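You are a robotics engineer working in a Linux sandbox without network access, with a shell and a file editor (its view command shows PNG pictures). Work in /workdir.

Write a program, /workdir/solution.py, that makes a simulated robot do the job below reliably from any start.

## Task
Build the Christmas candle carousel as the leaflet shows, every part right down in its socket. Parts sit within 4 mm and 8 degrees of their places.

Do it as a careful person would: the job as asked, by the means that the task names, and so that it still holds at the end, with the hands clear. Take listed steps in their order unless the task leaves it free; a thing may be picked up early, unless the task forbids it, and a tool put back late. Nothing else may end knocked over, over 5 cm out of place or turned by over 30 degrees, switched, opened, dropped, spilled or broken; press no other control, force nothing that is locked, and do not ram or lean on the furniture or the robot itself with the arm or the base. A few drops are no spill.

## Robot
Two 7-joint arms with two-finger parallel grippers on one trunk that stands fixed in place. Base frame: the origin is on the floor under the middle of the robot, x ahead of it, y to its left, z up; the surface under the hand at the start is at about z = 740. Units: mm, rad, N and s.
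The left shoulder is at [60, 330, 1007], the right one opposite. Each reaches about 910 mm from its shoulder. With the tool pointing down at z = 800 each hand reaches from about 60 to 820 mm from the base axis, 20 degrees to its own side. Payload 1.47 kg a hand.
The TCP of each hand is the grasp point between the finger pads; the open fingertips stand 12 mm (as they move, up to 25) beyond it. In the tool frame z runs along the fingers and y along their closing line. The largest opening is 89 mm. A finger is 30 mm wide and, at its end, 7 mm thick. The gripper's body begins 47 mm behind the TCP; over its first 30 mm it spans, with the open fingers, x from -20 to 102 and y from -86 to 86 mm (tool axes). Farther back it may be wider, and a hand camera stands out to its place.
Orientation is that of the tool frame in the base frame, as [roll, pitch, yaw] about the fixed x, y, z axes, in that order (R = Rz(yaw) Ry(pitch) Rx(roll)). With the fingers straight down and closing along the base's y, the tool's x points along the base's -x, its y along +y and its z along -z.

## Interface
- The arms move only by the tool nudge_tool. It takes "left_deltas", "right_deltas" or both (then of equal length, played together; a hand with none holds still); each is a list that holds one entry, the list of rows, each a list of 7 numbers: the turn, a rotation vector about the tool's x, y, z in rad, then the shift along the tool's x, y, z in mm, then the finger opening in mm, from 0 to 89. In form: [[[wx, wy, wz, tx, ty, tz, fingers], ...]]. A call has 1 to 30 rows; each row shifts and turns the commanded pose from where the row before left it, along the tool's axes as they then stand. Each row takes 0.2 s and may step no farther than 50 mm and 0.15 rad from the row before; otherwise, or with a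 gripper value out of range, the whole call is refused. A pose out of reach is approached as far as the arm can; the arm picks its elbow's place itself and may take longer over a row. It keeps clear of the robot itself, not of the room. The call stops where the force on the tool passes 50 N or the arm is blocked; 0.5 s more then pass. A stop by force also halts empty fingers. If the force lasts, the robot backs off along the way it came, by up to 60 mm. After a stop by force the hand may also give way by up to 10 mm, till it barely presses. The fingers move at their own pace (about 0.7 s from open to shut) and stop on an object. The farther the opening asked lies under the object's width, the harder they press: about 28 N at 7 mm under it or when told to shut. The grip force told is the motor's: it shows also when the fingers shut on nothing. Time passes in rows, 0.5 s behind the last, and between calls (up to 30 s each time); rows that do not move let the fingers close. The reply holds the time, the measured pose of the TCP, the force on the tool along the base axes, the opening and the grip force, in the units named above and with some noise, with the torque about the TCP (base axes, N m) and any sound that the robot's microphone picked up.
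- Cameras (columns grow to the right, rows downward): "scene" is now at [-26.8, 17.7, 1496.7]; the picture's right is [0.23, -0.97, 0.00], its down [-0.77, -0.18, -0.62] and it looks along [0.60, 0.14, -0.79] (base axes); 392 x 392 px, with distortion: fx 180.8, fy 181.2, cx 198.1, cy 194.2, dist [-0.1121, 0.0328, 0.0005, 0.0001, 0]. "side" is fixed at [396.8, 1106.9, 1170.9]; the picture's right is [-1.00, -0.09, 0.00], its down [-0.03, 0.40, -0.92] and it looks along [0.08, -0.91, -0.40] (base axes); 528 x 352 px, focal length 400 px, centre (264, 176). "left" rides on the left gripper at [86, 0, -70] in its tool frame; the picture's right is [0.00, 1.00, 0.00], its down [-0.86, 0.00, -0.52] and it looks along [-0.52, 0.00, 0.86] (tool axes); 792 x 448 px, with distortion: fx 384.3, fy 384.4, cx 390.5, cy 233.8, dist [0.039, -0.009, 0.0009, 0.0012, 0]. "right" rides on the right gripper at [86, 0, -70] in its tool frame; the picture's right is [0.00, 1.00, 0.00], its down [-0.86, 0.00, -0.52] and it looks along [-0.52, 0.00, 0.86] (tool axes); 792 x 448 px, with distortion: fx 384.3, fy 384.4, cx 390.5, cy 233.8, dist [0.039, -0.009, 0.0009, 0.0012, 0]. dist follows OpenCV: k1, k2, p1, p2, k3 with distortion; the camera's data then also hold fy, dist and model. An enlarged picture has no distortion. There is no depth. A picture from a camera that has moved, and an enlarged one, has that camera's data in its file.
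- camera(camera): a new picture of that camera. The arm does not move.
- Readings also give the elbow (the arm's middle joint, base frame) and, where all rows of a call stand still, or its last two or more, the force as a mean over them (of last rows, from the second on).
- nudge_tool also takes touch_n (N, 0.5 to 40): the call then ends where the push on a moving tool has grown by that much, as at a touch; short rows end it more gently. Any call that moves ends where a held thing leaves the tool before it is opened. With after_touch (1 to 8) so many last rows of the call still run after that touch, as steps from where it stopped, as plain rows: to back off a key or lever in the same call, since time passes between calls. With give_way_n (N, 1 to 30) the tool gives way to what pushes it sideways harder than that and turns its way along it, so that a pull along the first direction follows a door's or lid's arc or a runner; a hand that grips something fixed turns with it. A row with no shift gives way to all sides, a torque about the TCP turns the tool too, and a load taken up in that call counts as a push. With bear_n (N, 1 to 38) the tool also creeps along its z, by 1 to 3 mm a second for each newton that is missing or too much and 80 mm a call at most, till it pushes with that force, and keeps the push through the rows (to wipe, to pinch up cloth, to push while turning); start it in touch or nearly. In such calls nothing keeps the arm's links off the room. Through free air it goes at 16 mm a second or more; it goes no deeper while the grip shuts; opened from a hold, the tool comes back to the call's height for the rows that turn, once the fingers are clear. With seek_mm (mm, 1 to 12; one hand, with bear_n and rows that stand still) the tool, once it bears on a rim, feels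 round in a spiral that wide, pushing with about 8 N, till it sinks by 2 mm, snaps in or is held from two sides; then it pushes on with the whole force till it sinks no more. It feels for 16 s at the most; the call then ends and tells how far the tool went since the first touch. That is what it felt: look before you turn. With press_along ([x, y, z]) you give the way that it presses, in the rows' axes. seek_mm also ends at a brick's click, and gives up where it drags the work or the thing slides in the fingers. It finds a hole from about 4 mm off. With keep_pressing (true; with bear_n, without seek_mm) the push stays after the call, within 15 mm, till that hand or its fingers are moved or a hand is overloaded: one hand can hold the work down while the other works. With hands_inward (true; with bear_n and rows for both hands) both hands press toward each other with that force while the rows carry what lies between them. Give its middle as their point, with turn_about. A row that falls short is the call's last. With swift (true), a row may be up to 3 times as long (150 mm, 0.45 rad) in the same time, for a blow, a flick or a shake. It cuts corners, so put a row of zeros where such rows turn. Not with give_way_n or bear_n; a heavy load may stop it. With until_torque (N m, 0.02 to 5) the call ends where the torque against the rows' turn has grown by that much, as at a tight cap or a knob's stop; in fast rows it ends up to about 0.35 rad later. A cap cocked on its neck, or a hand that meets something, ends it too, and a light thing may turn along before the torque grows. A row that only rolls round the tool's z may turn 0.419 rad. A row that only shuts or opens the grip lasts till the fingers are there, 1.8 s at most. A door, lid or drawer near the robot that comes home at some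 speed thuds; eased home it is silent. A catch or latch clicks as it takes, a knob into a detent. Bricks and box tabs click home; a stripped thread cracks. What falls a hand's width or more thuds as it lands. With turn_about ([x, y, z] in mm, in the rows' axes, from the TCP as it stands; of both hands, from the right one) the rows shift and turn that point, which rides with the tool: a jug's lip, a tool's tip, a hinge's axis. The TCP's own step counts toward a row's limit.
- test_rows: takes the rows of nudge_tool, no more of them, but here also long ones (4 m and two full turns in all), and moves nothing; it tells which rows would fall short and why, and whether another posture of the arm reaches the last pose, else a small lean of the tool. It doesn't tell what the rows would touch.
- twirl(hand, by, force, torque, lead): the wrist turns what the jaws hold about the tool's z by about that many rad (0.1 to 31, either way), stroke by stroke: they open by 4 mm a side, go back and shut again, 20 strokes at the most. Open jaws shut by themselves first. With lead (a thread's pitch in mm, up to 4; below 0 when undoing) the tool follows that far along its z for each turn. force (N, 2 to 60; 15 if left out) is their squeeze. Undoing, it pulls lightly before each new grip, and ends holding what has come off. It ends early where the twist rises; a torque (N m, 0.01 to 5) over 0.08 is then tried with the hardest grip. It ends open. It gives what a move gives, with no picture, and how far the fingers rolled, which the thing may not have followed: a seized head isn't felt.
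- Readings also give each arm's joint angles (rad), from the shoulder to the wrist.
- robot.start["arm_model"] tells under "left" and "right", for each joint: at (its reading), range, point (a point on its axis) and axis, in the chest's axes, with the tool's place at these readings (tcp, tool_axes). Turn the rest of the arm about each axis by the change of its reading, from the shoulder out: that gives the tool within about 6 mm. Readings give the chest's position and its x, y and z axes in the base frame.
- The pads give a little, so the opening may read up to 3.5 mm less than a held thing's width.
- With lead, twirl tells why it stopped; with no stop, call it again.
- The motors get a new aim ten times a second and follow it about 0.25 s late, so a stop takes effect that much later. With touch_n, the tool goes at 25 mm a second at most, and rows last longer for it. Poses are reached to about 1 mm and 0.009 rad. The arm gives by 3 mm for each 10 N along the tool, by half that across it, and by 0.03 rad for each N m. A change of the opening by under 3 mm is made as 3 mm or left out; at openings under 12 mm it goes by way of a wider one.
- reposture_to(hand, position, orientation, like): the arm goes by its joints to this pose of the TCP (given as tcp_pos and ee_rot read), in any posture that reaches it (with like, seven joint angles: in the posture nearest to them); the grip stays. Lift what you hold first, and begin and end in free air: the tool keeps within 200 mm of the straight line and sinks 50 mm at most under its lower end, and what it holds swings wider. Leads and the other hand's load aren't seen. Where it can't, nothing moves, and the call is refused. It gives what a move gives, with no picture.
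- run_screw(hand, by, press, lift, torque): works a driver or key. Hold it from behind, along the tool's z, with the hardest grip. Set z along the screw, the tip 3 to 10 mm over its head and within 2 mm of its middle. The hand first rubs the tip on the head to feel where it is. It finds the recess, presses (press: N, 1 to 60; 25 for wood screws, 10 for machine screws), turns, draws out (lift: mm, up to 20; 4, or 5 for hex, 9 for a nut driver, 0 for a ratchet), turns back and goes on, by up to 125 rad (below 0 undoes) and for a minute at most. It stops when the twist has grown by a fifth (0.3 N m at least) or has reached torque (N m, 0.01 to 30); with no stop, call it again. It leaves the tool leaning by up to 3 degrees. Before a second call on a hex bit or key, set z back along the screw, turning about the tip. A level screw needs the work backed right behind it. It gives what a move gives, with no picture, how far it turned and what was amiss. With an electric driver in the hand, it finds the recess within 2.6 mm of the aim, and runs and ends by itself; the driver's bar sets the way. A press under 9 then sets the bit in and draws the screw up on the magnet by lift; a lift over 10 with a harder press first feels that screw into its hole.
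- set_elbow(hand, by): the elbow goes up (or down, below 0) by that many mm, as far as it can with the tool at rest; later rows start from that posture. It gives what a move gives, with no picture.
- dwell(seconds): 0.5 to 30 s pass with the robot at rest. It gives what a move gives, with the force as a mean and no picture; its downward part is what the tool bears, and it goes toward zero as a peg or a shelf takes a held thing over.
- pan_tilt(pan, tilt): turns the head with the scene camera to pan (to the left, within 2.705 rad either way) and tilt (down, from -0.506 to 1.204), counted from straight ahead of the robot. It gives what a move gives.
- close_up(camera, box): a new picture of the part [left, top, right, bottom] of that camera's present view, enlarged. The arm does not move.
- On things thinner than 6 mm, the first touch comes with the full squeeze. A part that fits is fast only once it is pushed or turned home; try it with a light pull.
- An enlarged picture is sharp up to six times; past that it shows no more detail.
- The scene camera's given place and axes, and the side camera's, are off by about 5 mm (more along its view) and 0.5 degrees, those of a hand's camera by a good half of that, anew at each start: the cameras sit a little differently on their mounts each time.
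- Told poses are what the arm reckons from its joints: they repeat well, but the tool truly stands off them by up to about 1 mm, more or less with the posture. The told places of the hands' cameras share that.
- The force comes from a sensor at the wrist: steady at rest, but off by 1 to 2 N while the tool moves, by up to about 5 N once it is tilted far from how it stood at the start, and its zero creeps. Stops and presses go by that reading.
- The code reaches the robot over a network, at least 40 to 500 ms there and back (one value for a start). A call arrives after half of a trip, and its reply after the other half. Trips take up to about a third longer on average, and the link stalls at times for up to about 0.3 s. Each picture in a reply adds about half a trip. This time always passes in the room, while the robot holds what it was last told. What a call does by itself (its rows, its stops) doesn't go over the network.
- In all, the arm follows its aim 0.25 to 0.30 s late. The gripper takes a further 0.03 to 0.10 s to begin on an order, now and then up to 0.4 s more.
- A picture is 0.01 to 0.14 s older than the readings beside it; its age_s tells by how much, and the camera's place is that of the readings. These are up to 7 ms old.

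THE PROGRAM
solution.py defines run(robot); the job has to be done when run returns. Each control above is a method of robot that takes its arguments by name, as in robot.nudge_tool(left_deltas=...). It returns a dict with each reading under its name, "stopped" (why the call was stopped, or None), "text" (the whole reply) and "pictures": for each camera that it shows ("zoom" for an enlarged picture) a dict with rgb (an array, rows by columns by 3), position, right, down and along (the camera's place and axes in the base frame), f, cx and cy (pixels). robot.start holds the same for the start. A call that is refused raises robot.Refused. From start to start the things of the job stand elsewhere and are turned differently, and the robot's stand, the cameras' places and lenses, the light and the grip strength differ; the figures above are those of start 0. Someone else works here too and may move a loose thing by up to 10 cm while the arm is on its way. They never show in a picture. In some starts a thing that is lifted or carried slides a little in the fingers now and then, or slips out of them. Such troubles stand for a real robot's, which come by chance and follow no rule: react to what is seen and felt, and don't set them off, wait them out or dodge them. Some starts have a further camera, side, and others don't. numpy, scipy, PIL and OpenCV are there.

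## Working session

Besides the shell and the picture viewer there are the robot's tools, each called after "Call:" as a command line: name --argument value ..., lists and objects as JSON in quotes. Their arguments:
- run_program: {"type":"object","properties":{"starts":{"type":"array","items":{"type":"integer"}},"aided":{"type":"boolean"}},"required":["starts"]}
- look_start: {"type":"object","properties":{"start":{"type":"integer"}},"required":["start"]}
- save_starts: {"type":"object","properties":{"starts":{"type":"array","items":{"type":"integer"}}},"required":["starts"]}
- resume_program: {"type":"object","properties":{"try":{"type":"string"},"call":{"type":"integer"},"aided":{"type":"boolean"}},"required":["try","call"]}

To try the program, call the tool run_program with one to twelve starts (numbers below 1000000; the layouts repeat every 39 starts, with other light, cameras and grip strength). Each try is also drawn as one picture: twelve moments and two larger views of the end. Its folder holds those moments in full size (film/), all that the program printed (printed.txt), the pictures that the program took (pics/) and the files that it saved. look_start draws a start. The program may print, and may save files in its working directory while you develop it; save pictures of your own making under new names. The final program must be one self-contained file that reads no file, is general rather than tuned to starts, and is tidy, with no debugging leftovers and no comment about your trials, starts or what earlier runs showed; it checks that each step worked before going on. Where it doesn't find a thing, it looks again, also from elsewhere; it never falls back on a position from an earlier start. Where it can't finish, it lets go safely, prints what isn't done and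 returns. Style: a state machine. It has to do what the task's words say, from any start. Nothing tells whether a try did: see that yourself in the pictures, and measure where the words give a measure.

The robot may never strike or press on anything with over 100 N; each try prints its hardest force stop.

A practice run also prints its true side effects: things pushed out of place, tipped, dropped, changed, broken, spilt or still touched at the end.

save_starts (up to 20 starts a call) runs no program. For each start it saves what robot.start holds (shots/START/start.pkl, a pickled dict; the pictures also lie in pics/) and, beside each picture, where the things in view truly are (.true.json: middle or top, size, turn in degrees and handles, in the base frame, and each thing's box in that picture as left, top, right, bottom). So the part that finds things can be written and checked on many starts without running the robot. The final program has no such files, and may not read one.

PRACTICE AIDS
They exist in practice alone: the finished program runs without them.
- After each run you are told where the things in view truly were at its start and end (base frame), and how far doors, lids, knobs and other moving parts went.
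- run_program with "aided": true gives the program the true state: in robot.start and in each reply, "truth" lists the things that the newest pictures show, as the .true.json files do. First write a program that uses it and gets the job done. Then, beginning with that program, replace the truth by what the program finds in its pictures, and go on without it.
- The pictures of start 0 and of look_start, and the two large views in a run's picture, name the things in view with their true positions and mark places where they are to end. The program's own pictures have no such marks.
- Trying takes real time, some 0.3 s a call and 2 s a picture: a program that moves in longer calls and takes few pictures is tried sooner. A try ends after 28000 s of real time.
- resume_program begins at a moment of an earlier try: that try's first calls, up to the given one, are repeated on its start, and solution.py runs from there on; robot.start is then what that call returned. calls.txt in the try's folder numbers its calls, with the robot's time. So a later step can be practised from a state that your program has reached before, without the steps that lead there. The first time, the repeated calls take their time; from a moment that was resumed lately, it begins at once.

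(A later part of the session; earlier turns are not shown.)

```bash
cd /workdir && wc -l src/*.py && ls runs | tail -30
```

```text
   173 src/a_geom.py
   159 src/b_models.py
   249 src/c_fit.py
   223 src/d_arm.py
   485 src/e_find.py
   508 src/f_plan.py
   250 src/g_work.py
   347 src/h_job.py
  2394 total
027_start55
027_start93
028_start57
028_start60
028_start61
028_start62
028_start64
028_start65
028_start66
028_start67
028_start68
028_start69
028_start71
028_start72
029_start60
030_start64
031_start64
032_start64
033_start112
033_start113
033_start115
033_start75
033_start77
033_start78
033_start86
033_start87
033_start92
033_start95
033_start97
033_start98
```

```bash
cd /workdir && cat src/h_job.py
```

```text
# ---------------------------------------------------------------- the job

class State(enum.Enum):
    START = enum.auto()
    SURVEY = enum.auto()
    CHOOSE = enum.auto()
    PICK = enum.auto()
    CARRY = enum.auto()
    INSERT = enum.auto()
    SET_DOWN = enum.auto()
    FLIP = enum.auto()
    SLIDE = enum.auto()
    RELEASE = enum.auto()
    RECOVER = enum.auto()
    INSPECT = enum.auto()
    GIVE_UP = enum.auto()
    REPORT = enum.auto()
    DONE = enum.auto()


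def hover_height(kind):
    """How far over its seat a part is brought before it is lined up; the cross has the shaft to clear."""
    return 80.0 if kind is CROSS else SEATS[kind].depth + 25.0


class Job:
    """The state machine: each state is a method that returns the next state."""

    PATIENCE = 12
    GOOD_ENOUGH = 7.0

    def __init__(self, robot):
        readings = dict(robot.start)
        self.refused = robot.Refused
        self.arms = [Arm(robot, side, readings) for side in PARKING]
        self.arms[0].other, self.arms[1].other = self.arms[::-1]
        self.scene = Scene()
        self.plan = None
        self.errand = None
        self.seat = None
        self.built = 0
        self.setbacks = 0
        self.carries = 0

    def step(self, state):
        try:
            return getattr(self, state.name.lower())()
        except (Trouble, self.refused) as trouble:
            print(f'{state.name}: {trouble}')
            self.setbacks += 1
            carrying = state in (State.CARRY, State.SET_DOWN, State.FLIP)
            if carrying or state in (State.PICK, State.INSERT):
                self.plan.arm.mishaps.append((self.plan.pick if state is State.PICK else self.plan.place).tool)
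            if state is State.GIVE_UP:
                return State.REPORT
            if self.setbacks >= self.PATIENCE:
                return State.GIVE_UP
            if isinstance(trouble, NoWay) and (carrying or state is State.PICK):
                return state if carrying else State.CHOOSE
            return State.RECOVER

    def start(self):
        for arm in self.arms:
            glide(arm, shifted(arm.pose, Z * max(0, 1080 - arm.pose[2, 3])))
        for arm in self.arms:
            park(self.scene, arm)
        return State.SURVEY

    def look_again(self):
        scene = self.scene
        views = look_over_table(scene, self.arms, max(0, self.setbacks - 1))
        if len(views) < 4:
            raise Trouble('the table cannot be looked over')
        if scene.table is None:
            calibrate(scene, views)
        scene.review(views, *[arm.held for arm in self.arms])
        scene.search(views)
        note('   scene', *[f'{t}{"*" if t.holder else ""};' for t in scene.things])  # DBG

    def survey(self):
        self.look_again()
        lacking = [kind.name for kind in self.scene.missing() if kind is BASE or kind in SEATS]
        if BASE.name in lacking or lacking and self.setbacks < 2:
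            raise Trouble(f'not found: {", ".join(lacking)}')
        if any(arm.held for arm in self.arms):
            return State.CARRY if self.errand is State.CARRY and self.carries < 2 else State.SET_DOWN
        return State.CHOOSE

    def goals(self, kind):
        """The poses to which a part of this kind may go next, and the number of each one's seat."""
        seats = self.scene.free_seats(kind)
        if not seats:
            raise Trouble(f'there is no seat for a {kind.name}')
        if kind is not VANE:
            shoulders = np.array([arm.kinematics.shoulder for arm in self.arms])
            k = max(seats, key=lambda k: np.linalg.norm(seats[k][:3, 3] - shoulders, axis=1).min())
            seats = {k: seats[k]}
        return list(zip(*[(pose, k) for k, seat in seats.items() for pose in equivalents(kind, seat)]))

    def next_stage(self, thing):
        """The grips, goal poses and approach height for what is to be done with a part next, and the state for it."""
        if thing.pin_up:
            return flipping_grips(), on_blade_poses(self.scene, self.arms, thing), LIFT, State.FLIP
        return fitting_grips(thing.kind), self.goals(thing.kind)[0], hover_height(thing.kind), State.CARRY

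    def transfers(self, kind):
        """The moves that would bring the next step on, each with the state that follows the pick."""
        scene, arms = self.scene, self.arms
        base = scene.one(BASE)
        if not scene.riders(base):
            for pose in better_base_poses(scene, arms)[:1]:
                yield plan_transfer(scene, arms, base, grips_of(BASE), equivalents(BASE, pose), LIFT), State.SET_DOWN
        stages = [(thing, *self.next_stage(thing)) for thing in scene.loose(kind)]
        for thing, grips, goals, rise, errand in stages:
            if goals:
                yield plan_transfer(scene, arms, thing, grips, goals, rise), errand
        for thing, grips, goals, rise, _ in stages:
            for rest in relay_rests(thing):
                poses, costs = plan_relay(scene, arms, thing, rest, grips, goals, rise)
                if poses:
                    yield plan_transfer(scene, arms, thing, carrying_grips(thing), poses, LIFT, costs), State.SET_DOWN

    def choose(self):
        wanting = self.scene.wanting()
        built = sum(kind.count - wanting.get(kind, 0) for kind in SEATS)
        if built > self.built:
            self.built, self.setbacks = built, 0
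            for arm in self.arms:
                arm.mishaps = []
        if not wanting:
            return State.INSPECT
        kind, options = next(iter(wanting)), []
        for plan, errand in self.transfers(kind):
            if plan:
                options.append((plan, errand))
                if plan.cost < self.GOOD_ENOUGH:
                    break
        lying = [thing for thing in self.scene.loose(kind) if thing.pose[2, 2] < 0.95 and not options]
        options += [(plan, State.SLIDE) for plan in (plan_slide(self.scene, self.arms, t) for t in lying) if plan]
        if not options:
            raise Trouble(f'no hand can take a {kind.name} to its seat')
        self.plan, self.errand = min(options, key=lambda option: option[0].cost)
        return State.PICK

    def pick(self):
        scene, plan = self.scene, self.plan
        arm, thing, grip = plan.arm, plan.thing, plan.grip
        note('   plan', thing, arm.side, self.errand.name, round(grip.width, 1), 'lean', round(np.degrees(np.arctan2(grip.pose[2, 0], -grip.pose[2, 2]))), 'cost', round(plan.cost, 1))  # DBG
        if thing.kind.period == 0:
            thing.pose = plan.pick.part
        travel(scene, arm, plan.pick.hover, plan.pick.posture, grip.opening)
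        views = look_closely(scene, arm, thing)
        find_again(scene, thing, views, 8)
        check_surroundings(scene, views[0], thing)
        if misfit(thing.kind, thing.pose, plan.pick.part)[1] > 0.5:
            self.setbacks += 1
            return State.CHOOSE
        tool = nearest_fit(thing.kind, thing.pose, plan.pick.part) @ grip.pose
        up = upward(tool)
        arm.settle(shifted(tool, up * (LIFT - 6)), tolerance=0.5)
        if self.errand is State.SLIDE:
            return State.SLIDE
        stopped = arm.shift(up * (up @ (tool - arm.pose)[:3, 3]), step=5, touch_n=6)
        note('   down', (arm.pose - tool)[:3, 3].round(2), arm.force, stopped)  # DBG
        if stopped and arm.off(tool)[0] > 2.5:
            raise Trouble(f'the fingers met something over the {thing}')
        rack, empty = scene.rack_of(thing), arm.weight()
        arm.grip(max(0.0, grip.then.width - 8), still=3)
        note('   grip', arm.gap, round(grip.width, 1), arm.reading('grasp_force'), arm.force)  # DBG
        if not grip.then.width - 4 < arm.gap < grip.width + 2.5:
            raise Trouble(f'the fingers did not shut on the {thing}')
        error = inv(arm.pose) @ tool
        centred = frame(error[:3, 3] * [1, 0, 1], rot(Y * rotvec(error[:3, :3])))
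        rolled = inv(grip.then.pose) @ grip.pose if arm.gap < grip.then.width + 2.5 else np.eye(4)
        arm.held, arm.hold, arm.width = thing, centred @ rolled @ inv(tool) @ thing.pose, min(arm.gap, grip.then.width)
        self.seat = scene.half_in(thing)
        if self.seat is not None and self.setbacks < 4:
            self.errand = State.CARRY
            arm.shift(-(SEATS[thing.kind].depth + 5) * thing.pose[:3, 2], step=1.2, touch_n=9)
            return State.RELEASE
        lifted = shifted(arm.aim, up * LIFT)
        if rack:
            draw_from_rack(arm, rack, empty)
        glide(arm, lifted, step=8)
        note('   lifted', arm.gap, arm.force, round(-empty - arm.force[2], 1))  # DBG
        if grip.then is grip:
            measure_hold(scene, arm)
        else:  # DBG
            arm.photo()  # DBG
        self.carries = 0
        return self.errand

    def present_grip(self):
        planned = self.plan.grip.then
        return Grip(inv(self.plan.arm.hold), planned.width, planned.opening, 0)

    def place_for(self, poses, rise):
        """The best way to bring the held part to one of these poses as it sits in the fingers, or None."""
        obstacles = Obstacles(self.scene, self.plan.arm, self.plan.thing)
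        found = stances(obstacles, poses, self.present_grip(), rise, margin=0.6) if poses else []
        return next(iter(found), None)

    def carry(self):
        arm = self.plan.arm
        self.carries += 1
        goals, numbers = self.goals(arm.held.kind)
        place = self.place_for(goals, hover_height(arm.held.kind))
        if place is None:
            self.setbacks += 1
            return State.SET_DOWN
        self.plan.place, self.seat = place, numbers[place.index]
        travel(self.scene, arm, place.hover, place.posture)
        return State.INSERT

    def insert(self):
        scene, arm = self.scene, self.plan.arm
        thing, seats = arm.held, SEATS[arm.held.kind]
        holder = scene.one(seats.holder)
        measure_hold(scene, arm)
        view = arm.photo()
        find_again(scene, holder, [view], 8)
        check_surroundings(scene, view, thing, holder)
        if thing.kind is CROSS:
            thread_cross(scene, arm)
        enter(scene, arm, holder, seats.poses[self.seat], seats.depth)
        return State.RELEASE

    def resting_poses(self):
        """Lists of poses in which the held part may be left on the table, the most useful first."""
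        plan, kind = self.plan, self.plan.thing.kind
        if self.errand is State.SET_DOWN:
            yield [nearest_fit(kind, plan.place.part, plan.place.tool @ plan.arm.hold)]
        for rest in [rest for rest, _ in kind.rests] + [kind.resting(plan.thing.pose[:3, :3])]:
            for spin in equivalents(kind, rest) if kind.period == 0 and rest[2, 2] < 0.9 else [rest]:
                yield table_poses(self.scene, self.arms, plan.thing, spin)

    def set_down(self):
        scene, plan = self.scene, self.plan
        arm, thing = plan.arm, plan.thing
        place = next(filter(None, (self.place_for(poses, LIFT) for poses in self.resting_poses())), None)
        if place is None:
            raise Trouble(f'there is no place to set the {thing.kind.name} down')
        self.errand, plan.place = State.SET_DOWN, place
        travel(scene, arm, place.hover, place.posture)
        glide(arm, shifted(place.tool, 10 * Z))
        stopped = arm.move(shifted(place.tool, -5 * Z), step=2, touch_n=3)
        note('   down', (arm.pose - place.tool)[:3, 3].round(2), arm.force, stopped)  # DBG
        return State.RELEASE

    def flip(self):
        """Stands a vane on its blade and draws it down, so that it swings between the pads until it lies pin down."""
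        scene, plan, arm = self.scene, self.plan, self.plan.arm
        place = plan_flip(scene, self.arms, arm, self.present_grip())
        if place is None:
            self.setbacks += 1
            return State.SET_DOWN
        plan.place = place
        travel(scene, arm, place.hover, place.posture)
        arm.photo()  # DBG
        track, lying = swing_down(place)
        stopped = arm.move(*track, step=6, turn=0.05, touch_n=14)
        note('   swung', arm.gap, arm.force, arm.off(track[-1]), stopped)  # DBG
        arm.photo()  # DBG
        plan.thing.pose = lying
        return State.RELEASE

    def slide(self):
        """Presses on a part that cannot be gripped as it lies, which lays it flat, and draws it to a better place."""
        plan, arm = self.plan, self.plan.arm
        self.setbacks += 1
        arm.shift((16 - LIFT) * Z, step=5, touch_n=4)
        if not arm.shift(-height_over_table(arm.aim[None], 0)[0] * Z, step=1, touch_n=4):
            raise Trouble(f'the fingers did not meet the {plan.thing}')
        note('   pressed', arm.force, arm.pose[2, 3] - fingertip(0))  # DBG
        by = (plan.place.tool - plan.pick.tool)[:3, 3]
        arm.bear(-Z, 5, still=4)
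        stopped = arm.bear(-Z, 5, shifted(arm.aim, by), step=5)
        note('   slid', arm.force, stopped)  # DBG
        arm.photo()  # DBG
        plan.thing.pose = shifted(plan.thing.pose, by)
        return State.RELEASE

    def release(self):
        scene, plan = self.scene, self.plan
        arm, thing, built_in = plan.arm, plan.thing, self.errand is State.CARRY
        arm.held = None
        arm.grip(plan.grip.opening)
        rise = max(hover_height(thing.kind), 35) if built_in else LIFT
        glide(arm, shifted(arm.aim, rise * upward(arm.aim)), step=10)
        if not built_in:
            find_again(scene, thing, look_closely(scene, arm, thing), 12)
            return State.CHOOSE
        view = arm.photo()
        thing.holder = scene.one(SEATS[thing.kind].holder)
        thing.pose = nearest_fit(thing.kind, thing.holder.pose @ SEATS[thing.kind].poses[self.seat], thing.pose)
        find_again(scene, thing.holder, [view], 6)
        find_again(scene, thing, [view], 6)
        scene.assign(thing, 1.25 if thing.kind is HUB else 1)
        seat = scene.one(SEATS[thing.kind].holder).pose @ SEATS[thing.kind].poses[self.seat]  # DBG
        error = inv(nearest_fit(thing.kind, seat, thing.pose)) @ thing.pose  # DBG
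        note('   seated', thing.kind.name, thing.seat, error[:3, 3].round(2), np.degrees(rotvec(error[:3, :3])).round(1))  # DBG
        if thing.seat is None:
            raise Trouble(f'the {thing} does not sit right')
        return State.CHOOSE

    def recover(self):
        """Frees the hand that was at work, keeping a part that it holds, before everything is looked at anew."""
        for arm in self.arms:
            if arm.pose[2, 3] < 1040:
                arm.aim = arm.pose
                if not arm.held:
                    arm.grip(max(arm.gap, self.plan.grip.opening if self.plan else 0))
                arm.shift(LIFT * upward(arm.aim), step=8, touch_n=10)
        return State.SURVEY

    def inspect(self):
        self.look_again()
        if self.scene.wanting():
            self.setbacks += 1
            return State.CHOOSE if self.setbacks < self.PATIENCE and self.scene.one(BASE) else State.GIVE_UP
        for arm in self.arms:
            park(self.scene, arm)
        return State.REPORT

    def give_up(self):
        if any(arm.held for arm in self.arms):
            self.errand = None
            self.set_down()
            self.plan.arm.held = None
        self.recover()
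        for arm in self.arms:
            park(self.scene, arm)
        return State.REPORT

    def report(self):
        wanting = ', '.join(f'{count} x {kind.name}' for kind, count in self.scene.wanting().items())
        print(f'Not done, still to be built in: {wanting}' if wanting else 'The carousel is built.')
        return State.DONE


def run(robot):
    job, state = Job(robot), State.START
    while state is not State.DONE:
        checkpoint(job, state)  # DBG
        state = job.step(state)
```

```bash
cd /workdir && cat src/g_work.py src/d_arm.py
```

```text
# ---------------------------------------------------------------- moving and looking

# Where each hand's camera looks over the table from: x, y, azimuth and downward pitch in degrees.
OUTLOOKS = {
    'left': [(430, 470, 0, 90), (720, 450, 0, 90), (560, 480, 100, 80), (580, 170, -90, 90), (560, 170, 0, 70)],
    'right': [(430, -330, 0, 90), (740, -300, 0, 90), (560, -380, -100, 80), (600, -60, 90, 90), (560, -60, 0, 70)]}
JOINT_STRIDE = (0.8, 0.8, 0.8, 0.8, 1.0, 1.0, 2.2)
IN_HAND = (0.02, 0.03, 0.02, 1.0, 0.5, 1.5)
SLID = (0.03, 0.1, 0.03, 1.5, 0.5, 5.0)


def glide(arm, *poses, **options):
    """A move that has to arrive."""
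    stopped = arm.move(*poses, **options)
    if not stopped and 1.5 < arm.off(poses[-1])[0] < 15:
        arm.aim = frame(arm.pose[:3, 3], arm.aim[:3, :3])
        stopped = arm.move(poses[-1])
    if stopped or arm.off(poses[-1])[0] > 4:
        raise Trouble(f'the {arm.side} hand did not arrive: {stopped or "out of reach"}')


def fly(scene, arm, pose, posture, opening=None):
    """Takes a hand through the air to a pose."""
    obstacles = Obstacles(scene, arm, arm.held, other_joints=arm.other.joints)
    load = apply(arm.hold, arm.held.kind.mesh.surface(6)[0]) if arm.held else None
    way = Way(obstacles, arm.joints, posture, max(arm.gap, opening or 0), load).plan()
    if way is None:
        raise NoWay(f'there is no free way for the {arm.side} hand')
    if opening is not None and abs(opening - arm.opening) > 1:
        arm.grip(opening, still=1)
    for a, b in zip([arm.joints] + way, way):
        count = int(np.ceil(np.max(np.abs(b - a) / JOINT_STRIDE) - 0.001))
        for q in np.linspace(a, b, count + 1)[1:]:
            stride(arm, pose if np.allclose(q, posture) else arm.kinematics.poses(q[None])[0], q)
    if arm.off(pose)[0] > 2.5:
        glide(arm, pose)
    note('   travel', arm.side, len(way), np.abs(arm.joints - posture).max().round(2), np.round(arm.off(pose), 3))  # DBG


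def stride(arm, pose, posture):
    """One stretch of a way: by the joints, or else by the tool along the same track."""
    try:
        stopped = arm.reposture(pose, posture)
    except arm.robot.Refused as e:  # DBG
        note('   refused', str(e)[:200])  # DBG
        glide(arm, *arm.kinematics.poses(np.linspace(arm.joints, posture, 12))[1:-1], pose)  # DBG
    except arm.robot.Refused:
        glide(arm, *arm.kinematics.poses(np.linspace(arm.joints, posture, 12))[1:-1], pose)
    else:
        np.abs(arm.joints - posture).max() > 0.15 and note('   posture', (arm.joints - posture).round(2))  # DBG
        if stopped:
            raise Trouble(f'the {arm.side} hand was stopped: {stopped}')


def park(scene, arm):
    """Takes an arm out of the other's way, and leaves it with its elbow up."""
    if arm.off(arm.parking)[0] > 10:
        fly(scene, arm, arm.parking, arm.parked, None if arm.held else 14)


def travel(scene, arm, pose, posture, opening=None):
    park(scene, arm.other)
    fly(scene, arm, pose, posture, opening)


def look_over_table(scene, arms, variant):
    """Views from high over the table; each variant looks from other places."""
    views = []
    aside = min(variant, 1) * 70 * heading(2.4 * variant)
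    for arm in arms:
        for x, y, azimuth, pitch in OUTLOOKS[arm.side]:
            R = tool_axes(np.radians(azimuth) + 0.6 * np.sin(2 * variant), np.radians(pitch - 59))
            pose = frame((x, y, 1180) + aside - R @ arm.mount[:3, 3], R)
            postures, reached = arm.kinematics.solve([pose])
            try:
                if reached[0]:
                    travel(scene, arm, pose, postures[0], None if arm.held else 14)
                    views.append(arm.photo(load=[arm.held.body] if arm.held else []))
                    arm.camera.note_green(views[-1].rgb)
            except NoWay:
                continue
    return views


def calibrate(scene, views):
    """Corrects the cameras by the large things in the first views, and finds the table."""
    chart = Chart(views)
    landmarks = [(kind.mesh, chart.matches(kind.mesh, *kind.rests[0], kind.period, 1)[0][1])
                 for kind in (BASE, CROSS, HUB, VANE_RACK)]
    adjust_cameras(landmarks, views)
    scene.table = Chart(views).table()


def check_surroundings(scene, view, *known):
    """Raises Trouble if the view shows that a thing is no longer where it was."""
    for thing in scene.things:
        if thing not in known and not thing.holder and thing.kind is not LEAFLET:
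            alike, amount = likeness(*thing.body, [view], scene.bodies(thing))
            amount > 0.03 and alike < 0.7 and note('   around', thing, round(alike, 2), round(amount, 2))  # DBG
            if amount > 0.12 and alike < 0.25:
                raise Trouble(f'the {thing} has been moved')


def look_closely(scene, arm, thing):
    """A view of a thing under the hand, and a second from a step back if the fingers may hide some of it."""
    views = [arm.photo()]
    if thing.kind is VANE or thing.pose[2, 2] < 0.95:
        back = shifted(arm.aim, 50 * unit(np.cross(arm.aim[:3, 1], Z)))
        (posture,), (reached,) = arm.kinematics.solve([back], [arm.joints])
        way = Way(Obstacles(scene, arm), arm.joints, posture, arm.gap)
        if reached and way.end_room[1] > 12 and way.is_free(*way.ends):
            glide(arm, back)
            views.append(arm.photo())
    return views


def find_again(scene, thing, views, reach):
    """Measures a thing in close views, or raises Trouble if it is not there."""
    others = scene.bodies(thing)
    if reach > 3:
        fit, alike = scene.relocate(thing, views, reach)
    else:
        fit = fit_pose(*thing.body, views, thing.spread, reach, others, thing.pivot)
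        alike = likeness(thing.kind.mesh, fit.pose, views, others)[0]
    note('   found', thing, (fit.pose - thing.pose)[:3, 3].round(2), np.degrees(rotvec(fit.pose[:3, :3] @ thing.pose[:3, :3].T)).round(1), 'z', fit.pose[2, 3].round(2), round(fit.share, 2), round(alike, 2), fit.points)  # DBG
    if min(fit.share, alike) < (0.4 if thing.holder or thing.kind in (BASE, TREE) else 0.6):
        raise Trouble(f'the {thing} is not where it was')
    scene.move(thing, fit.pose)


def fit_hold(view, mesh, hold, others):
    """Finds a held part in the picture, even after it has slid down or swung between the fingers."""
    across = view.tool[:3, 1]
    level = unit(np.cross(across, Z))
    axes = np.transpose([level, across, np.cross(level, across)])
    pinch, expected = apply(inv(hold), (0, 0, 15)), view.tool @ hold
    fit = fit_pose(mesh, expected, [view], IN_HAND, 1.5, others, pinch, axes=axes)
    if fit.crosswise > 0.75:
        return fit
    starts = [turned(expected, across * a, apply(expected, pinch)) for a in np.arange(-0.4, 0.41, 0.1)]
    starts = [slide_to_edges(view, mesh, pose, (0, 0, 0, 1, 1, 5), 12, others) for pose in starts]
    fits = [fit_pose(mesh, pose, [view], SLID, 3, others, pinch, axes=axes) for pose in starts]

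    def merit(other):
        moved = np.linalg.norm(apply(other.pose, mesh.V) - apply(expected, mesh.V), axis=1).mean()
        return (other.crosswise + other.share) * min(1, other.points / max(0.9 * fit.points, 60)) - 0.01 * moved

    slid = max(fits, key=merit)
    note('   slid?', round(fit.share, 2), round(fit.crosswise, 2), round(slid.share, 2), round(slid.crosswise, 2), (apply(slid.pose, pinch) - apply(fit.pose, pinch)).round(1))  # DBG
    return slid if merit(slid) > merit(fit) + 0.2 else fit


def measure_hold(scene, arm):
    thing = arm.held
    view = arm.photo(thing.points())
    fit = fit_hold(view, thing.kind.mesh, arm.hold, scene.bodies(thing))
    hold = inv(view.tool) @ fit.pose
    note('   hold', (hold - arm.hold)[:3, 3].round(2), np.degrees(rotvec(hold[:3, :3] @ arm.hold[:3, :3].T)).round(1), round(fit.share, 2), round(fit.crosswise, 2), round(likeness(thing.kind.mesh, fit.pose, [view], scene.bodies(thing))[0], 2), fit.points)  # DBG
    if fit.share < 0.4:
        raise Trouble(f'the {thing.kind.name} is not to be seen in the hand')
    arm.hold, thing.pose = hold, fit.pose


# ---------------------------------------------------------------- drawing parts out and fitting them in

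def draw_from_rack(arm, rack, empty):
    """Leans the part toward the rack's middle as it is drawn, or the rack may jam on it and come along."""
    start, foot = arm.aim, arm.held.pose[:3, 3]
    offset = apply(inv(rack.pose), foot)
    inward = rack.pose[:3, :3] @ (-np.sign(offset) * (np.abs(offset) > 8) * [1, 1, 0])
    pivot = np.r_[foot[:2], TABLE_Z + 14]
    for lean in (0.02, 0.04, 0.06, 0.0):
        leaning = turned(start, lean * np.cross(Z, inward), pivot)
        glide(arm, leaning, shifted(leaning, 19 * Z), step=3)
        weight = arm.weight() - empty
        note('   drawn', lean, round(weight, 2))  # DBG
        if weight < (0.55 if rack.kind is VANE_RACK else 0.8):
            return
        arm.move(leaning, start, step=3, touch_n=4)
    arm.held = None
    raise Trouble(f'the {rack.kind.name} comes along')


def line_up(scene, arm, holder, seat, depth, by_sight):
    """Brings the held part's tip just over the mouth of a seat, given in the holder's axes."""
    thing = arm.held
    tip, tolerance = (-depth * Z, 0.3) if thing.kind is VANE else (0 * Z, 0.4)
    over = seat @ frame((depth + 3) * Z)
    for _ in range(3):
        goal = nearest_fit(thing.kind, holder.pose @ over, thing.pose)
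        arm.settle(goal @ inv(arm.hold), apply(arm.hold, tip), tolerance)
        if not by_sight:
            return
        find_again(scene, holder, [arm.photo(holder.points())], 1.5)
        miss = apply(inv(holder.pose @ over) @ thing.pose, tip) - tip
        note('   miss', miss.round(2))  # DBG
        if norm(miss[:2]) < 1.5 * tolerance:
            return


def enter(scene, arm, holder, seat, depth, bottom=True):
    """Lowers the held part into a seat, down to its bottom if it has one.

    After landing on the rim it tries again a little nearer to the camera and farther from it, as that is
    the way in which the camera errs. In the base, which stands firm, it first feels for the hole.
    """
    thing = arm.held

    def height():
        return (inv(holder.pose @ seat) @ thing.pose)[2, 3]

    for aside in (0, -1.5, 1.5):
        sight = unit(arm.pose[:3, 0] @ holder.pose[:3, :3] * [1, 1, 0])
        line_up(scene, arm, holder, shifted(seat, aside * sight), depth, bottom)
        axis = (holder.pose @ seat)[:3, 2]
        free = arm.force
        stopped = arm.shift(-axis * (height() + 8 * bottom), step=1.5, touch_n=4)
        note('   in', aside, (inv(holder.pose @ seat) @ thing.pose)[:3, 3].round(2), arm.force, stopped)  # DBG
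        if height() > 1.5:
            stopped = arm.shift(-axis * (height() + 8 * bottom), step=1.2, touch_n=9)
            note('   press', (inv(holder.pose @ seat) @ thing.pose)[:3, 3].round(2), arm.force, stopped)  # DBG
        if height() > 3 and thing.kind in (TURNTABLE, POST, CANDLE):
            arm.photo()  # DBG
            arm.bear(-axis, 10, still=3, seek_mm=4)
            note('   seek', (inv(holder.pose @ seat) @ thing.pose)[:3, 3].round(2), arm.force, stopped)  # DBG
        if height() < 3 and (stopped or (arm.force - free) @ axis > 2.5 or not bottom):
            return
        arm.photo()  # DBG
        arm.shift(axis * (depth + 20 - height()), step=5)
        measure_hold(scene, arm)
        find_again(scene, holder, [arm.photo()], 8)
    raise Trouble(f'the {thing.kind.name} does not find its seat')


def thread_cross(scene, arm):
    """Threads the cross on the shaft, which leans in its bearing, and brings it over the posts."""
    base, turntable, seats = scene.one(BASE), scene.one(TURNTABLE), SEATS[CROSS]
    hover, views = arm.aim, []
    for side in (-30, 30):
        glide(arm, hover @ frame(side * Y))
        views.append(arm.photo())
    find_again(scene, turntable, views, 8)
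    square_with_base = bearing_of((inv(turntable.pose) @ base.pose)[:3, 0])
    enter(scene, arm, turntable, flat(0, 0, SHAFT_TOP - 15, square_with_base), 15, bottom=False)
    over = nearest_fit(CROSS, base.pose @ seats.poses[0] @ frame((seats.depth + 8) * Z), arm.held.pose)
    stopped = arm.move(over @ inv(arm.hold), step=4, touch_n=6)
    note('   centre', arm.force, stopped)  # DBG
    scene.move(turntable, turned(turntable.pose, swing(turntable.pose[:3, 2], Z), turntable.pose[:3, 3]))


# ---------------------------------------------------------------- the arms

PARKING = {'left': (330, 420, 1130), 'right': (330, -420, 1130)}


class Trouble(Exception):
    """A step did not go as planned."""


class NoWay(Trouble):
    """A hand cannot be taken safely to a pose."""


class Kinematics:
    """Forward and inverse kinematics of one arm, for many poses at once."""

    def __init__(self, model, chest):
        self.at = np.array(model['at'])
        self.limits = np.array(model['range'])
        self.points = apply(chest, model['point'])
        self.axes = unit(np.array(model['axis']) @ chest[:3, :3].T)
        self.tool = chest @ frame(model['tcp'], Rotation.from_matrix(np.transpose(model['tool_axes'])).as_matrix())
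        self.shoulder = self.points[1]

    def forward(self, q):
        """Tool rotation and position, and each joint's point and axis."""
        R, p = np.tile(np.eye(3), (len(q), 1, 1)), np.zeros((len(q), 3))
        points, axes = [], []
        for k, (point, axis) in enumerate(zip(self.points, self.axes)):
            points.append(R @ point + p)
            axes.append(R @ axis)
            K = np.cross(np.eye(3), axis)
            a = (q[:, k] - self.at[k])[:, None, None]
            R = R @ (np.eye(3) + np.sin(a) * K + (1 - np.cos(a)) * (K @ K))
            p = points[-1] - R @ point
        return R @ self.tool[:3, :3], R @ self.tool[:3, 3] + p, np.stack(points, 1), np.stack(axes, 1)

    def poses(self, q):
        R, p, _, _ = self.forward(q)
        out = np.tile(np.eye(4), (len(q), 1, 1))
        out[:, :3, :3], out[:, :3, 3] = R, p
        return out

    def strain(self, q):
        """How awkward each posture is: near a joint's limit, stretched, or with the wrist straight."""
        spare = np.minimum(q - self.limits[:, 0], self.limits[:, 1] - q)
        return (np.sum(np.maximum(0, 1 - spare / 0.5) ** 2, 1) + 4 * np.maximum(0, 1.2 - q[:, 3]) ** 2
                + 6 * np.maximum(0, 0.35 - np.abs(q[:, 5])) + q ** 2 @ [0, 0, 0.5, 0, 0.1, 0, 0.03])

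    def seed(self, poses):
        """An elbow-up posture near each pose."""
        z = poses[:, :3, 2]
        out = poses[:, :3, 3] - 247 * z - self.shoulder
        azimuth = np.arctan2(out[:, 1], out[:, 0])
        q = np.tile([0, 0.4, 0, 1.6, 0, 1.2, 0], (len(poses), 1))
        q[:, 0] = azimuth * self.axes[0, 2]
        q[:, 5] -= 0.7 * (z[:, 0] * np.cos(azimuth) + z[:, 1] * np.sin(azimuth))
        R, _, _, axes = self.forward(q)
        x, wanted = R[:, :, 0], poses[:, :3, 0]
        q[:, 6] = np.arctan2(np.sum(np.cross(x, wanted) * axes[:, 6], 1), np.sum(x * wanted, 1))
        return q

    def solve(self, poses, start=None, rounds=22):
        """Joint angles for the poses, and for each whether it is reached with room to spare."""
        poses = np.asarray(poses)
        q = self.seed(poses) if start is None else np.array(start, float)
        low, high = self.limits[:, 0] + 0.1, self.limits[:, 1] - 0.1
        low[3] = 0.56
        for k in range(rounds + 1):
            R, p, points, axes = self.forward(q)
            miss = np.c_[(poses[:, :3, 3] - p) / 300, rotvec(poses[:, :3, :3] @ R.transpose(0, 2, 1))]
            if k == rounds:
                break
            J = np.concatenate([np.cross(axes, p[:, None] - points) / 300, axes], 2).transpose(0, 2, 1)
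            J[np.abs(q[:, 6]) >= high[6], :, 6] = 0  # at the wrist's limit the elbow swivels instead
            back = J.transpose(0, 2, 1) @ np.linalg.inv(J @ J.transpose(0, 2, 1) + 0.001 * np.eye(6))
            ease = -q * [0, 0, 0.5, 0, 0.1, 0, 0] * (k < rounds - 5)
            step = ease + (back @ (miss - (J @ ease[..., None])[..., 0])[..., None])[..., 0]
            q = np.clip(q + step / np.maximum(1, np.abs(step).max(1, keepdims=True) / 0.4), low, high)
        return q, np.linalg.norm(miss, axis=1) < 0.004


class Arm:
    """One arm with its gripper and camera."""

    def __init__(self, robot, side, readings):
        self.robot, self.side, self.readings = robot, side, readings
        start = robot.start
        chest = frame(start['chest position'], np.transpose(start['chest axes']))
        self.kinematics = Kinematics(start['arm_model'][side], chest)
        self.lens = start['pictures'][side]
        axes = Rotation.from_matrix(np.transpose([self.lens[name] for name in ('right', 'down', 'along')]))
        self.camera = Camera(inv(self.pose) @ frame(self.lens['position'], axes.as_matrix()))
        self.aim = self.pose
        self.opening = float(self.reading('finger_gap'))
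        self.other = None
        self.parking = frame(PARKING[side], tool_axes(0))
        self.parked = self.kinematics.solve([self.parking])[0][0]
        self.held, self.hold, self.width = None, None, 0.0
        self.mishaps = []

    def reading(self, name):
        return self.readings[f'{self.side}_{name}']

    @property
    def pose(self):
        return frame(self.reading('tcp_pos'), Rotation.from_euler('xyz', self.reading('ee_rot')).as_matrix())

    @property
    def joints(self):
        return np.array(self.reading('joint angles'))

    @property
    def force(self):
        return np.array(self.reading('force'))

    @property
    def gap(self):
        return self.reading('finger_gap')

    @property
    def mount(self):
        return self.camera.mount @ self.camera.correction

    def take(self, reply):
        self.readings.update(reply)
        if self.held:
            self.held.pose = self.pose @ self.hold
            if self.gap < self.width - 3.5:
                lost, self.held, self.aim = self.held, None, self.pose
                raise Trouble(f'the {lost.kind.name} has slipped from the {self.side} hand')
        return reply['stopped']

    def off(self, pose):
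        """How far the tool stands from a pose, in mm and rad."""
        error = inv(self.pose) @ pose
        return norm(error[:3, 3]), norm(rotvec(error[:3, :3]))

    def move(self, *poses, step=40.0, turn=0.12, opening=None, still=0, **options):
        """Goes through the poses on straight lines. Returns why it was stopped, or None."""
        if opening is not None:
            self.opening = float(np.clip(opening, 0, 89))
        rows = []
        for pose in poses:
            way = pose[:3, 3] - self.aim[:3, 3]
            twist = rotvec(self.aim[:3, :3].T @ pose[:3, :3])
            n = max(1, int(np.ceil(max(norm(way) / step, norm(twist) / turn))))
            for k in range(n):
                R = self.aim[:3, :3] @ rot(twist * k / n)
                rows.append([*(twist / n), *(R.T @ way / n), self.opening])
            self.aim = pose
        rows += [[0, 0, 0, 0, 0, 0, self.opening]] * still
        stopped = None
        while rows and not stopped:
            chunk, rows = np.array(rows[:30], float).tolist(), rows[30:]
            stopped = self.take(self.robot.nudge_tool(**{self.side + '_deltas': [chunk]}, **options))
        distance, angle = self.off(self.aim)
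        if stopped or distance > 3 or angle > 0.025:
            self.aim = frame(self.pose[:3, 3], (self.pose if angle > 0.025 else self.aim)[:3, :3])
        return stopped

    def shift(self, by, **options):
        return self.move(shifted(self.aim, by), **options)

    def grip(self, opening, still=2):
        return self.move(opening=opening, still=still)

    def settle(self, pose, point=(0, 0, 0), tolerance=0.3):
        """Brings a point of the tool frame closely to where it lies at this pose.

        The joints move in steps of up to a millimetre, so the tool comes down with slightly
        different tilts until one of them lands near enough.
        """
        goal, nominal = apply(pose, point), self.aim
        for attempt in range(14):
            here, askew = apply(self.pose, point), self.off(pose)[1] > 0.011
            miss = goal - here
            if norm(miss[:2]) < tolerance * (1 + 0.06 * attempt) and abs(miss[2]) < 1 and not askew:
                break
            nominal = turned(nominal, askew * rotvec(pose[:3, :3] @ self.pose[:3, :3].T), here)
            nominal = shifted(nominal, miss * (1 if norm(miss) > 1.2 else 0.4))
            aim = turned(nominal, 0.0025 * heading(2.4 * attempt), goal)
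            stopped = self.move(shifted(aim, 3 * Z), aim, step=12)
            if stopped:
                raise Trouble(f'the {self.side} hand was stopped: {stopped}')
        note('   settle', attempt, miss.round(2), round(self.off(pose)[1], 4))  # DBG

    def bear(self, direction, force, *poses, **options):
        """Keeps pressing in a direction while going through the poses."""
        return self.move(*poses, bear_n=force, press_along=(direction @ self.aim[:3, :3]).tolist(), **options)

    def reposture(self, pose, joints):
        """Goes to a pose by the joints, so that the elbow ends where it is meant to."""
        stopped = self.take(self.robot.reposture_to(
            hand=self.side, position=pose[:3, 3].tolist(), like=[float(a) for a in joints],
            orientation=Rotation.from_matrix(pose[:3, :3]).as_euler('xyz').tolist()))
        self.aim = pose if self.off(pose)[0] < 2.5 else self.pose
        return stopped

    def weight(self):
        self.move(still=4)
        return -self.reading('mean force')[2]

    def photo(self, points=None, border=12, load=()):
        """A picture from the hand camera, enlarged on these points; the load's bodies only hide things in it."""
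        height, width = self.lens['rgb'].shape[:2]
        low, high = np.zeros(2), np.array([width, height], float)
        if points is not None:
            seen = apply(inv(self.pose @ self.mount), points)
            uv = self.lens['f'] * seen[:, :2] / np.maximum(seen[:, 2:], 20) + [self.lens['cx'], self.lens['cy']]
            a, b = np.clip(uv.min(0) - border, low, high), np.clip(uv.max(0) + border, low, high)
            half = high / 2 * max(((b - a) / high).max(), 0.18)
            middle = np.clip((a + b) / 2, half, high - half)
            low, high = middle - half, middle + half
        picture = self.robot.close_up(camera=self.side, box=[int(round(c)) for c in (*low, *high)])['pictures']['zoom']
        return View(picture, self.camera, self.pose, self.gap, load)


def tool_axes(azimuth, lean=0.0, roll=0.0):
    """Fingers down with the camera toward the azimuth, then leaning so that they point that way."""
    return rot(Z * azimuth) @ rot(-Y * lean) @ rot(X * roll) @ np.diag([1.0, -1.0, -1.0])
```

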